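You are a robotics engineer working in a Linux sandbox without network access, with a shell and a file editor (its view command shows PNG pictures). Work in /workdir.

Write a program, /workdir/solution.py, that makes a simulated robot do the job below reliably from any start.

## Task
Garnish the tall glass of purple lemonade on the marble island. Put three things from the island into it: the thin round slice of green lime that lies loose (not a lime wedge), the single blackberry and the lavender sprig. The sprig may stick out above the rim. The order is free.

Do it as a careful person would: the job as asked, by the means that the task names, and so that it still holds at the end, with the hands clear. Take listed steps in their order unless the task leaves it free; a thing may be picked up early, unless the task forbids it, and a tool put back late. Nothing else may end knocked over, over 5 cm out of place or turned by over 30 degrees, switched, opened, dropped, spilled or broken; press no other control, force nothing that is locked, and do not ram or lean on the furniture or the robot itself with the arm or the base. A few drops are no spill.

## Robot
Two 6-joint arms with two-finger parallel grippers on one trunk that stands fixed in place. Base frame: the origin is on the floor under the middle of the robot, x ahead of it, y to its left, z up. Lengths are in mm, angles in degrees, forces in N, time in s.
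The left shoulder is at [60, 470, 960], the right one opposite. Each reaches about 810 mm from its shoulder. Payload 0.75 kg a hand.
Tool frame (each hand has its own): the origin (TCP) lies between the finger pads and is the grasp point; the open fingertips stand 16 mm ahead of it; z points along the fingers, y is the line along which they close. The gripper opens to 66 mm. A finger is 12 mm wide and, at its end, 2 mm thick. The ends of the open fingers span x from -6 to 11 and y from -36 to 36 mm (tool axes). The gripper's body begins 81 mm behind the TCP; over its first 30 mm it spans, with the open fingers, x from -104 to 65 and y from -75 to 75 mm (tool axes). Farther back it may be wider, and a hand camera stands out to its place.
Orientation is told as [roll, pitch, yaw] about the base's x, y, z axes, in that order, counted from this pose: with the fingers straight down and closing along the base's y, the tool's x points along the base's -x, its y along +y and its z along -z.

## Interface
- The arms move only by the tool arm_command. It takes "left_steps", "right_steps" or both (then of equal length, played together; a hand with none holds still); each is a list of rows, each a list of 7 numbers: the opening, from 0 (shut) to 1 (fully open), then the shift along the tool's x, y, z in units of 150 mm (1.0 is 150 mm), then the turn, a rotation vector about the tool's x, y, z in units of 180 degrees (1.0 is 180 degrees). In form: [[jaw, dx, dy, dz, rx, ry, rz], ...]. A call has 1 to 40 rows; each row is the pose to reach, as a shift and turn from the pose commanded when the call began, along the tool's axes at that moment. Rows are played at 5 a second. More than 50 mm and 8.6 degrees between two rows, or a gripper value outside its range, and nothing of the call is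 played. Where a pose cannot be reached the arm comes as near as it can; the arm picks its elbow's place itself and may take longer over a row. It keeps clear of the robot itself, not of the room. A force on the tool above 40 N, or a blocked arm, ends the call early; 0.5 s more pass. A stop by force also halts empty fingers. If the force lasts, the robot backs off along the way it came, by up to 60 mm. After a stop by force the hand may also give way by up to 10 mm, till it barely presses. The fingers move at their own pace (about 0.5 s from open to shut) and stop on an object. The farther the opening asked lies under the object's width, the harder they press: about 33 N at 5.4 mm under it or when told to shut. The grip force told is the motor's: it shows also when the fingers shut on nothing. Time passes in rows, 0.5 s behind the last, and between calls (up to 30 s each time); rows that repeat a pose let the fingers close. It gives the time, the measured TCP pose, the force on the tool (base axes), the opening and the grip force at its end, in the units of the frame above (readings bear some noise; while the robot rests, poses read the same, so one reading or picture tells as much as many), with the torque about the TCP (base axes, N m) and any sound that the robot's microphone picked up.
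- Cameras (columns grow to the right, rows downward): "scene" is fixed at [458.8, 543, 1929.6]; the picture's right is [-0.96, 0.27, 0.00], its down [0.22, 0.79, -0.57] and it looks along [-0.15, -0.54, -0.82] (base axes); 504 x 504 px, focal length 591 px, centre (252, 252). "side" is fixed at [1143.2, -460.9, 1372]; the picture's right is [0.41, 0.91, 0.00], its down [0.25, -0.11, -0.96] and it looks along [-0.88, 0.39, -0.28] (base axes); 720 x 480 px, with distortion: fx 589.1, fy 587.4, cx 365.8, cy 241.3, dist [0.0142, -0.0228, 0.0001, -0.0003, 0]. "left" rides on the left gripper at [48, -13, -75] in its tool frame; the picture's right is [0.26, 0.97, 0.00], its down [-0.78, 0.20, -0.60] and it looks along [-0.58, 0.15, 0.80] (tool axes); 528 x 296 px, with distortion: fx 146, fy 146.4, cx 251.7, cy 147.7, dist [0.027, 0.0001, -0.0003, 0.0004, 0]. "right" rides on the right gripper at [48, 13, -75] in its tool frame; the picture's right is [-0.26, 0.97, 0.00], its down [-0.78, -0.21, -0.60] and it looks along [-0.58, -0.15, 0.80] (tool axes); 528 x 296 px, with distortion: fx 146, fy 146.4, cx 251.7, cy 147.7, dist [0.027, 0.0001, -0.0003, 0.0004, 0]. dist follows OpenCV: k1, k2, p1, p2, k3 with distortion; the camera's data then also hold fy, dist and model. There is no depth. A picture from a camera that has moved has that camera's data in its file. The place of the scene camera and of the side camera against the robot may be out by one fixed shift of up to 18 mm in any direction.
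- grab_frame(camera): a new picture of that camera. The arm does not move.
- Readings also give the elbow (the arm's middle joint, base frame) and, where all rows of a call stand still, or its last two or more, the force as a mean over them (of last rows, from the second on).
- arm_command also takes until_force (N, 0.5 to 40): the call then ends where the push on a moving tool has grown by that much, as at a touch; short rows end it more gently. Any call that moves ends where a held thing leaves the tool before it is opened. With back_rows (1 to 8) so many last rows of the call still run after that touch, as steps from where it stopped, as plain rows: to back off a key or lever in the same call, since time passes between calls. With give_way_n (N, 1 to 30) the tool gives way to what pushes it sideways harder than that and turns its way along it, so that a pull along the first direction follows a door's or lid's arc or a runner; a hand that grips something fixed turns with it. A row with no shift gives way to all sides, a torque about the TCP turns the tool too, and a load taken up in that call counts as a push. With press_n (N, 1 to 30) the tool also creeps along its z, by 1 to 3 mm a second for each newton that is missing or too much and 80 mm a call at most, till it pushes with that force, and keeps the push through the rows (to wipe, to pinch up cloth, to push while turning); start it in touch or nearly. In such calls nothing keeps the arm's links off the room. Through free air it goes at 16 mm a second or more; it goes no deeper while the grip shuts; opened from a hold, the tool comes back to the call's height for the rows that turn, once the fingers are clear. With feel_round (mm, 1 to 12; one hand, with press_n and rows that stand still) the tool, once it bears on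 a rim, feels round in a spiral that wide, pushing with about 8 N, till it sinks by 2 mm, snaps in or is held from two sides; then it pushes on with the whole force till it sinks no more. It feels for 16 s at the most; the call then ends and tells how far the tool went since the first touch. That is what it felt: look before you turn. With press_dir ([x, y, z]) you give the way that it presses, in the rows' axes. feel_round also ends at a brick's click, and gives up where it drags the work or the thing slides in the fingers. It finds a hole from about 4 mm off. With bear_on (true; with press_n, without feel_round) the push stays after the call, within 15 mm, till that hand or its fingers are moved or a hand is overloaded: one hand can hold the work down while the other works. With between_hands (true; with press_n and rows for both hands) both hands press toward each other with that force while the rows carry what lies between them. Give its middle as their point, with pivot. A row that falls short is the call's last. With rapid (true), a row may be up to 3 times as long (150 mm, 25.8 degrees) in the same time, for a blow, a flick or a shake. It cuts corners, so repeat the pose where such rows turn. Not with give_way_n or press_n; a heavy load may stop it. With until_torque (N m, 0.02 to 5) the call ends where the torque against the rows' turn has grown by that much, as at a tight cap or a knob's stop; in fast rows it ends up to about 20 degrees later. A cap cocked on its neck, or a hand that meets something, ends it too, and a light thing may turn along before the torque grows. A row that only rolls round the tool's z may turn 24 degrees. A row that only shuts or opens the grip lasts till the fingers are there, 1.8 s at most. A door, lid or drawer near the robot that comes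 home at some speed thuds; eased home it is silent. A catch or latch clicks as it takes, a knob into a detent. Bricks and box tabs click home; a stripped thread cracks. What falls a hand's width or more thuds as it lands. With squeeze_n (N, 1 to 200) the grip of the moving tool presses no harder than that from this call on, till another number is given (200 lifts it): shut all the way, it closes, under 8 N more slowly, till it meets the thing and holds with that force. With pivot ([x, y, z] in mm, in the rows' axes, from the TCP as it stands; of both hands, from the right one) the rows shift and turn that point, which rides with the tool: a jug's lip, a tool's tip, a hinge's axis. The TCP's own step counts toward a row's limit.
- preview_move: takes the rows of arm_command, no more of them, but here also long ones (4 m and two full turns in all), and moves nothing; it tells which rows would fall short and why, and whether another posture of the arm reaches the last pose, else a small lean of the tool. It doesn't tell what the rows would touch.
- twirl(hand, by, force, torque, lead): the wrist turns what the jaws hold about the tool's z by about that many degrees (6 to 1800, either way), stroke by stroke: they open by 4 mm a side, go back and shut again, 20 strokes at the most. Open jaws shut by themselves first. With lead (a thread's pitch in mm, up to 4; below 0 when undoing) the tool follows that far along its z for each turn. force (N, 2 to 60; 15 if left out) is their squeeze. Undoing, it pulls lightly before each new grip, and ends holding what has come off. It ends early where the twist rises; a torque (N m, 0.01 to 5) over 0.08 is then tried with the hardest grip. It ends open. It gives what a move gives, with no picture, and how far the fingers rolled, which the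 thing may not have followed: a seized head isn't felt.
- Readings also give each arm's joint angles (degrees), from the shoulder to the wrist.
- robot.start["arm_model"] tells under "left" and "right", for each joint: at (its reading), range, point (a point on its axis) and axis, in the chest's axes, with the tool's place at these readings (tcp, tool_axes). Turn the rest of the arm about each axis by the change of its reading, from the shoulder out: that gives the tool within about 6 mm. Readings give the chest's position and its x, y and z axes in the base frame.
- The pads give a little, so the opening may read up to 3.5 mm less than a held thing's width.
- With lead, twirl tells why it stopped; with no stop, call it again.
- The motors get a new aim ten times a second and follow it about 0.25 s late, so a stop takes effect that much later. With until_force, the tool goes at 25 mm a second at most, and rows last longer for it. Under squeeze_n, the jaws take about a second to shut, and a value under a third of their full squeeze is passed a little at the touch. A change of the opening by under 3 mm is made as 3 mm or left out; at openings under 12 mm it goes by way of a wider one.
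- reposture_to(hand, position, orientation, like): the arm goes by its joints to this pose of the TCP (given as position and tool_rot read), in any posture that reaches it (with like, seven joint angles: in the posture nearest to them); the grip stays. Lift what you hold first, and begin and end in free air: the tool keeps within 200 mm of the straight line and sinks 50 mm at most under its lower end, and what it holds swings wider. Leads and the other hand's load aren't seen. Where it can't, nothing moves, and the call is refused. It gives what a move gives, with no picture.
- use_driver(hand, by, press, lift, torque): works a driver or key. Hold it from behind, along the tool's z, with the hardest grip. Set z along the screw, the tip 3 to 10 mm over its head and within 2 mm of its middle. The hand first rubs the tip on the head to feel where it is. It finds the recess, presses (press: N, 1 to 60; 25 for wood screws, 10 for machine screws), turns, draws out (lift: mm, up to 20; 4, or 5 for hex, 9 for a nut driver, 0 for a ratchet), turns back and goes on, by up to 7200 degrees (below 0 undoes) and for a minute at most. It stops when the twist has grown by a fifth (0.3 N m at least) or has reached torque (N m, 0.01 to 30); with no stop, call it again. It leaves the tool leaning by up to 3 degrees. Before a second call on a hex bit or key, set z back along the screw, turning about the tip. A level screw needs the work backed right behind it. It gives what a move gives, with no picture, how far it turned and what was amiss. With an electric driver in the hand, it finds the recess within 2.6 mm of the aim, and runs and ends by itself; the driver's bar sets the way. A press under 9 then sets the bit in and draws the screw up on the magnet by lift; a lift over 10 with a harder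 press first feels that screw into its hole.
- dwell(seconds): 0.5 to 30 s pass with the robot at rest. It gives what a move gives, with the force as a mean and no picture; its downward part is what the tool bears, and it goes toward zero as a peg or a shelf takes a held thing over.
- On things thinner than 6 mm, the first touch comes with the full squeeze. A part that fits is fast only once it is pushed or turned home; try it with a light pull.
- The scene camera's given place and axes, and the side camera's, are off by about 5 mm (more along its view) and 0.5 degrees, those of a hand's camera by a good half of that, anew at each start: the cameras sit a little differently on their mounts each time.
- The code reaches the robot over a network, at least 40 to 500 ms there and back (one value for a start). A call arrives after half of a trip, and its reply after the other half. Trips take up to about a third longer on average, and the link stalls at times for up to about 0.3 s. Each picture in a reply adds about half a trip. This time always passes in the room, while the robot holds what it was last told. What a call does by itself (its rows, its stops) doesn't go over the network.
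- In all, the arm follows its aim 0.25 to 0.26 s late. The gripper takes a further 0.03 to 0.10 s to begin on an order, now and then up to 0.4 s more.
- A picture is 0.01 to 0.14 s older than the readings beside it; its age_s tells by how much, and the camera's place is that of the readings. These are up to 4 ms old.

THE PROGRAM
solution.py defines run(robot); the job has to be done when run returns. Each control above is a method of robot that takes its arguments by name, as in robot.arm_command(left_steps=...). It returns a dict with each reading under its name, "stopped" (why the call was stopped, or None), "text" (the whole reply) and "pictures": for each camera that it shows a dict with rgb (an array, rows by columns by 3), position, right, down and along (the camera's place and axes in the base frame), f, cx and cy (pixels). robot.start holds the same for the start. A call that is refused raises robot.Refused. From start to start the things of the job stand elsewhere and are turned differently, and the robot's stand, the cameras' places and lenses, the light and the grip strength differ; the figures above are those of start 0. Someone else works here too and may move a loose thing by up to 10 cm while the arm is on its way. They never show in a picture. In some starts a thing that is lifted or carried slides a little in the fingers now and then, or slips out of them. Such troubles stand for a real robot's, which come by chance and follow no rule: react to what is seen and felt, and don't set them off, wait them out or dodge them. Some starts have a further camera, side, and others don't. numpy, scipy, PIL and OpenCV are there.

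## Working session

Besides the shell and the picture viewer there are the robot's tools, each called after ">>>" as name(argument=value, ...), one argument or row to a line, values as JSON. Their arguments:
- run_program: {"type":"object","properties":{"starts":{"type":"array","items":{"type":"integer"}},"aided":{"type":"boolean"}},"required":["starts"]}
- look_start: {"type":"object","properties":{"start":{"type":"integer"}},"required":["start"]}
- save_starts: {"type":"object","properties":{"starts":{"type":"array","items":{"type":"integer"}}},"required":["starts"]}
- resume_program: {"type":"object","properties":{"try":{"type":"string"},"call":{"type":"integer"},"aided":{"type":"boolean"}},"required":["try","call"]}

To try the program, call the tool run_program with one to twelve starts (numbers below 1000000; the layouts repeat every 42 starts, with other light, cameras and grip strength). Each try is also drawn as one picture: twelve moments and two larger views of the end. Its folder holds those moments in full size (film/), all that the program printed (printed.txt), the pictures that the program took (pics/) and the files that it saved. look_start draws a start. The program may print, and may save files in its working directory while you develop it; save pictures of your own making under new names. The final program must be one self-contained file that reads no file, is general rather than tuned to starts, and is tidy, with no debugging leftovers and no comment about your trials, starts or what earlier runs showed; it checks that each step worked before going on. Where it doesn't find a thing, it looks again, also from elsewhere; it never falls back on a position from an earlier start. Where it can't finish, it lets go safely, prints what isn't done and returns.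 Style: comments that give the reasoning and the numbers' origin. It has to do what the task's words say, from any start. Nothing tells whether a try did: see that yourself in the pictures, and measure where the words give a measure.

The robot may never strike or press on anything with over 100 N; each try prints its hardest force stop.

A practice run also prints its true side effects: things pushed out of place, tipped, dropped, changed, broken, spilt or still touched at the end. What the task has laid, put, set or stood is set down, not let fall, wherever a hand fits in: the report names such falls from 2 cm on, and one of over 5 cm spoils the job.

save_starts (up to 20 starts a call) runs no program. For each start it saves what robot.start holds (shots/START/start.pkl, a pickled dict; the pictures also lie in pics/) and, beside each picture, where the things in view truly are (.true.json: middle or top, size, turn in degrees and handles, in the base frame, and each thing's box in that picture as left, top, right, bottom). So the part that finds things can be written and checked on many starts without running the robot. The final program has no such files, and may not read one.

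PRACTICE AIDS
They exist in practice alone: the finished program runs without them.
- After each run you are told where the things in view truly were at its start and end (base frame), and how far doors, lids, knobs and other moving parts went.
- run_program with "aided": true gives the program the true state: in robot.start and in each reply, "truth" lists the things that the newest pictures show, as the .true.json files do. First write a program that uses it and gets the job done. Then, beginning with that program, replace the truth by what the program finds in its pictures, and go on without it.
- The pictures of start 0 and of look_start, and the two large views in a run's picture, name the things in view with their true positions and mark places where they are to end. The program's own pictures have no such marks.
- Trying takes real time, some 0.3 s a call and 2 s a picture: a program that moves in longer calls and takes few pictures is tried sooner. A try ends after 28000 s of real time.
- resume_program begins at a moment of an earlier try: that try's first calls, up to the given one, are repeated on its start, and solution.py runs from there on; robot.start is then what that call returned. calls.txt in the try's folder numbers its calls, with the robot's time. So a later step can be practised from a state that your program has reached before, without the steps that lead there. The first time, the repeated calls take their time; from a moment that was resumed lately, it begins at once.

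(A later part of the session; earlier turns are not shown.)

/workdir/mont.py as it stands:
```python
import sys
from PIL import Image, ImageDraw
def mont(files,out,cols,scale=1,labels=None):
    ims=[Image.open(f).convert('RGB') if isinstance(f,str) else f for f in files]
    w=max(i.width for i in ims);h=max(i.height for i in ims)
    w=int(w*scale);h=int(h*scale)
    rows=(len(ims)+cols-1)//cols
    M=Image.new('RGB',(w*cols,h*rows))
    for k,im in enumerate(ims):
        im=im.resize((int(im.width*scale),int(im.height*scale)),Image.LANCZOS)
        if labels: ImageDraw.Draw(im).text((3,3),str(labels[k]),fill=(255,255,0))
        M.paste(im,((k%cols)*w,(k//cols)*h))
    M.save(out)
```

View /tmp/g.png

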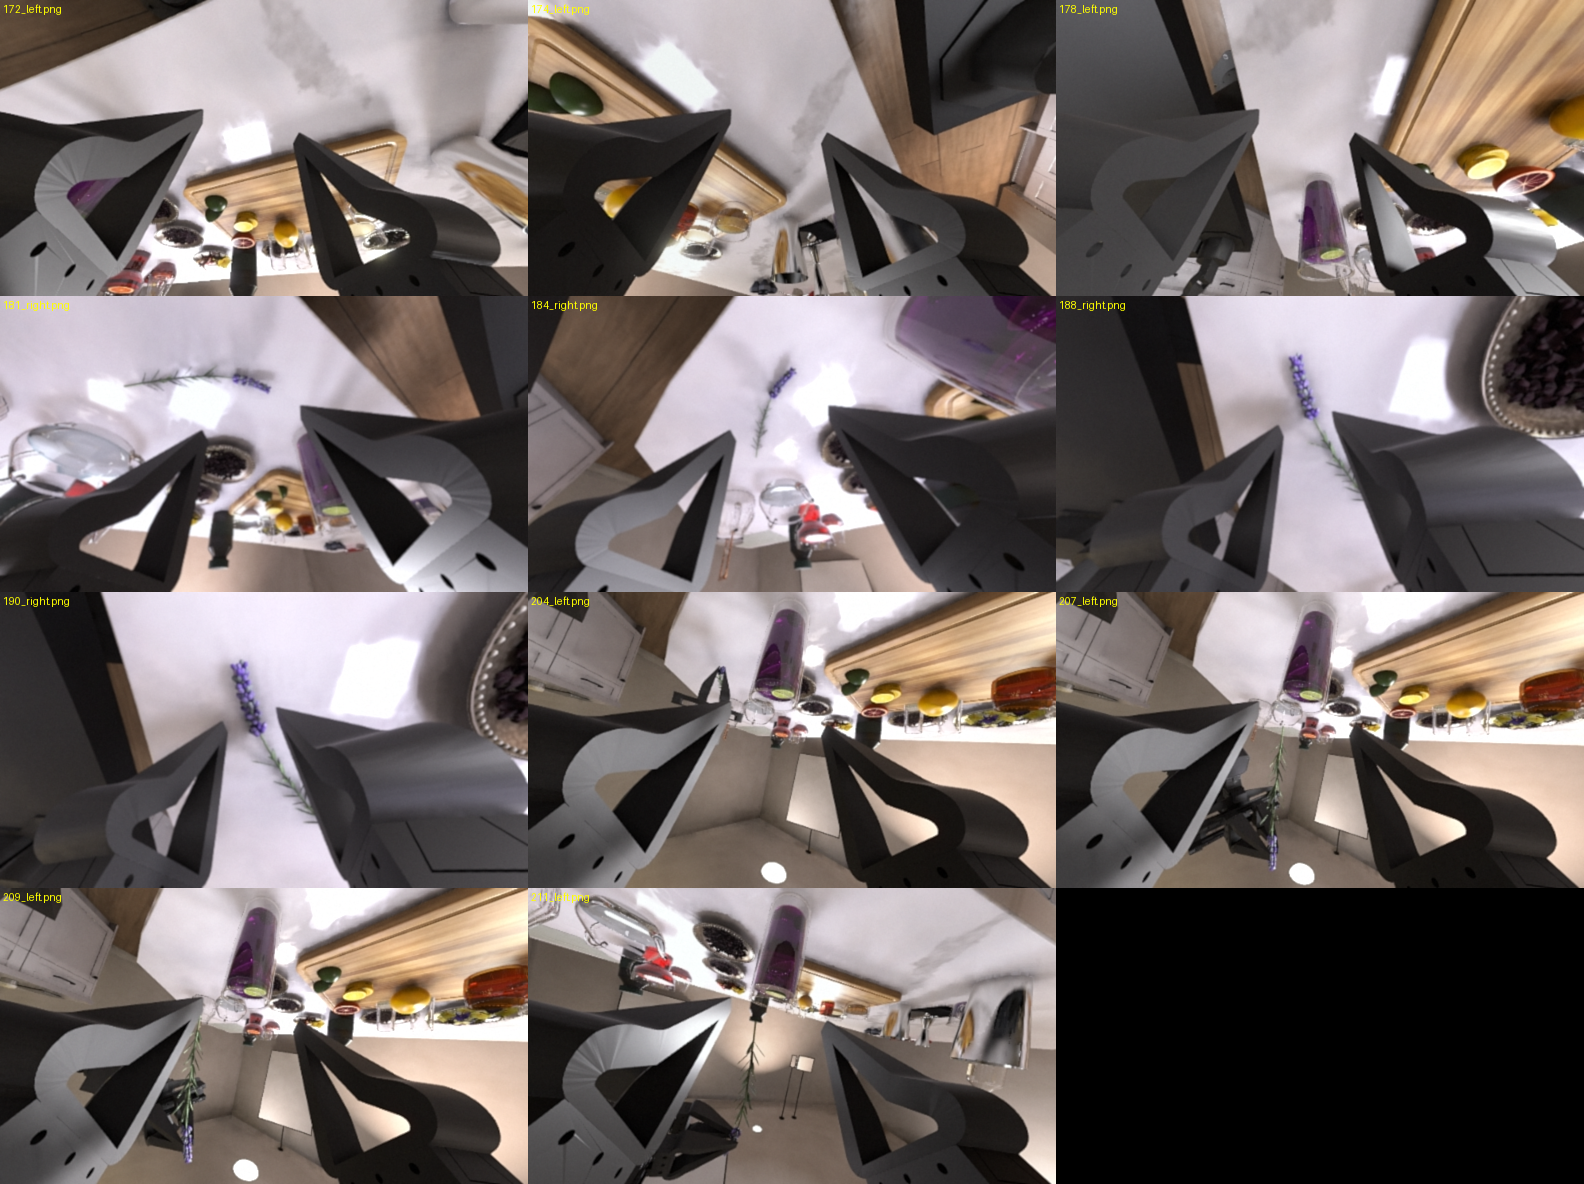

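```bash
cd /workdir; python3 - <<'E'
import sys,glob,os
sys.path.insert(0,'/workdir');sys.path.insert(0,'/workdir/src')
from mont import mont
g=sorted(glob.glob('/workdir/runs/038_start2345/pics/*.png'))
g=[x for x in g if 211<=int(os.path.basename(x)[:3])<=233]
mont(g,'/tmp/g.png',3,1.0,[os.path.basename(x) for x in g])
E
```

```text
(no output)
```

View /tmp/g.png

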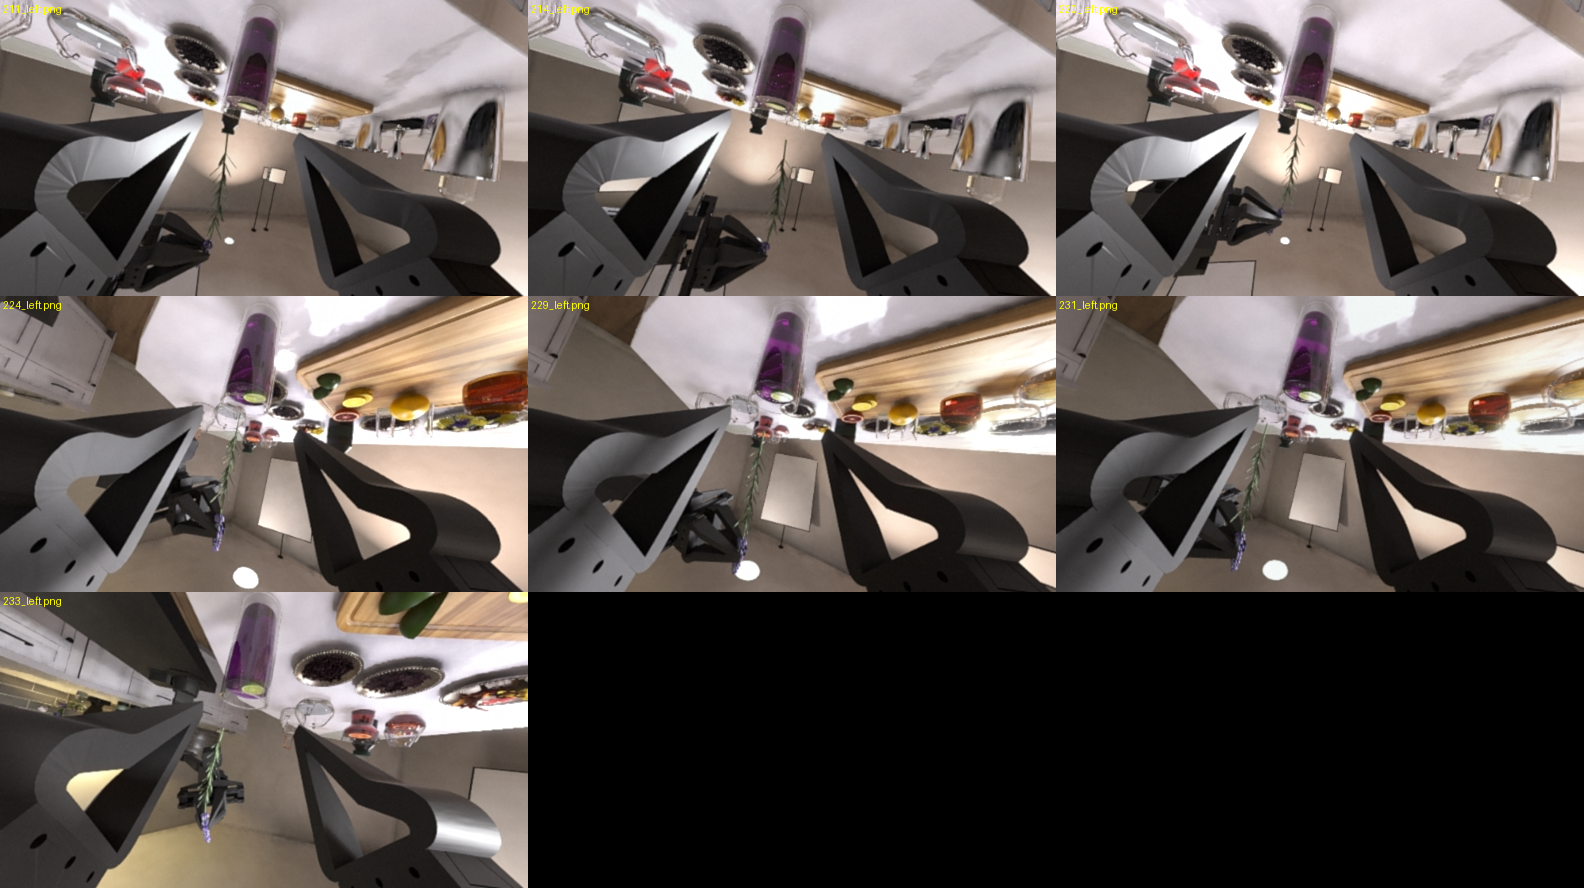

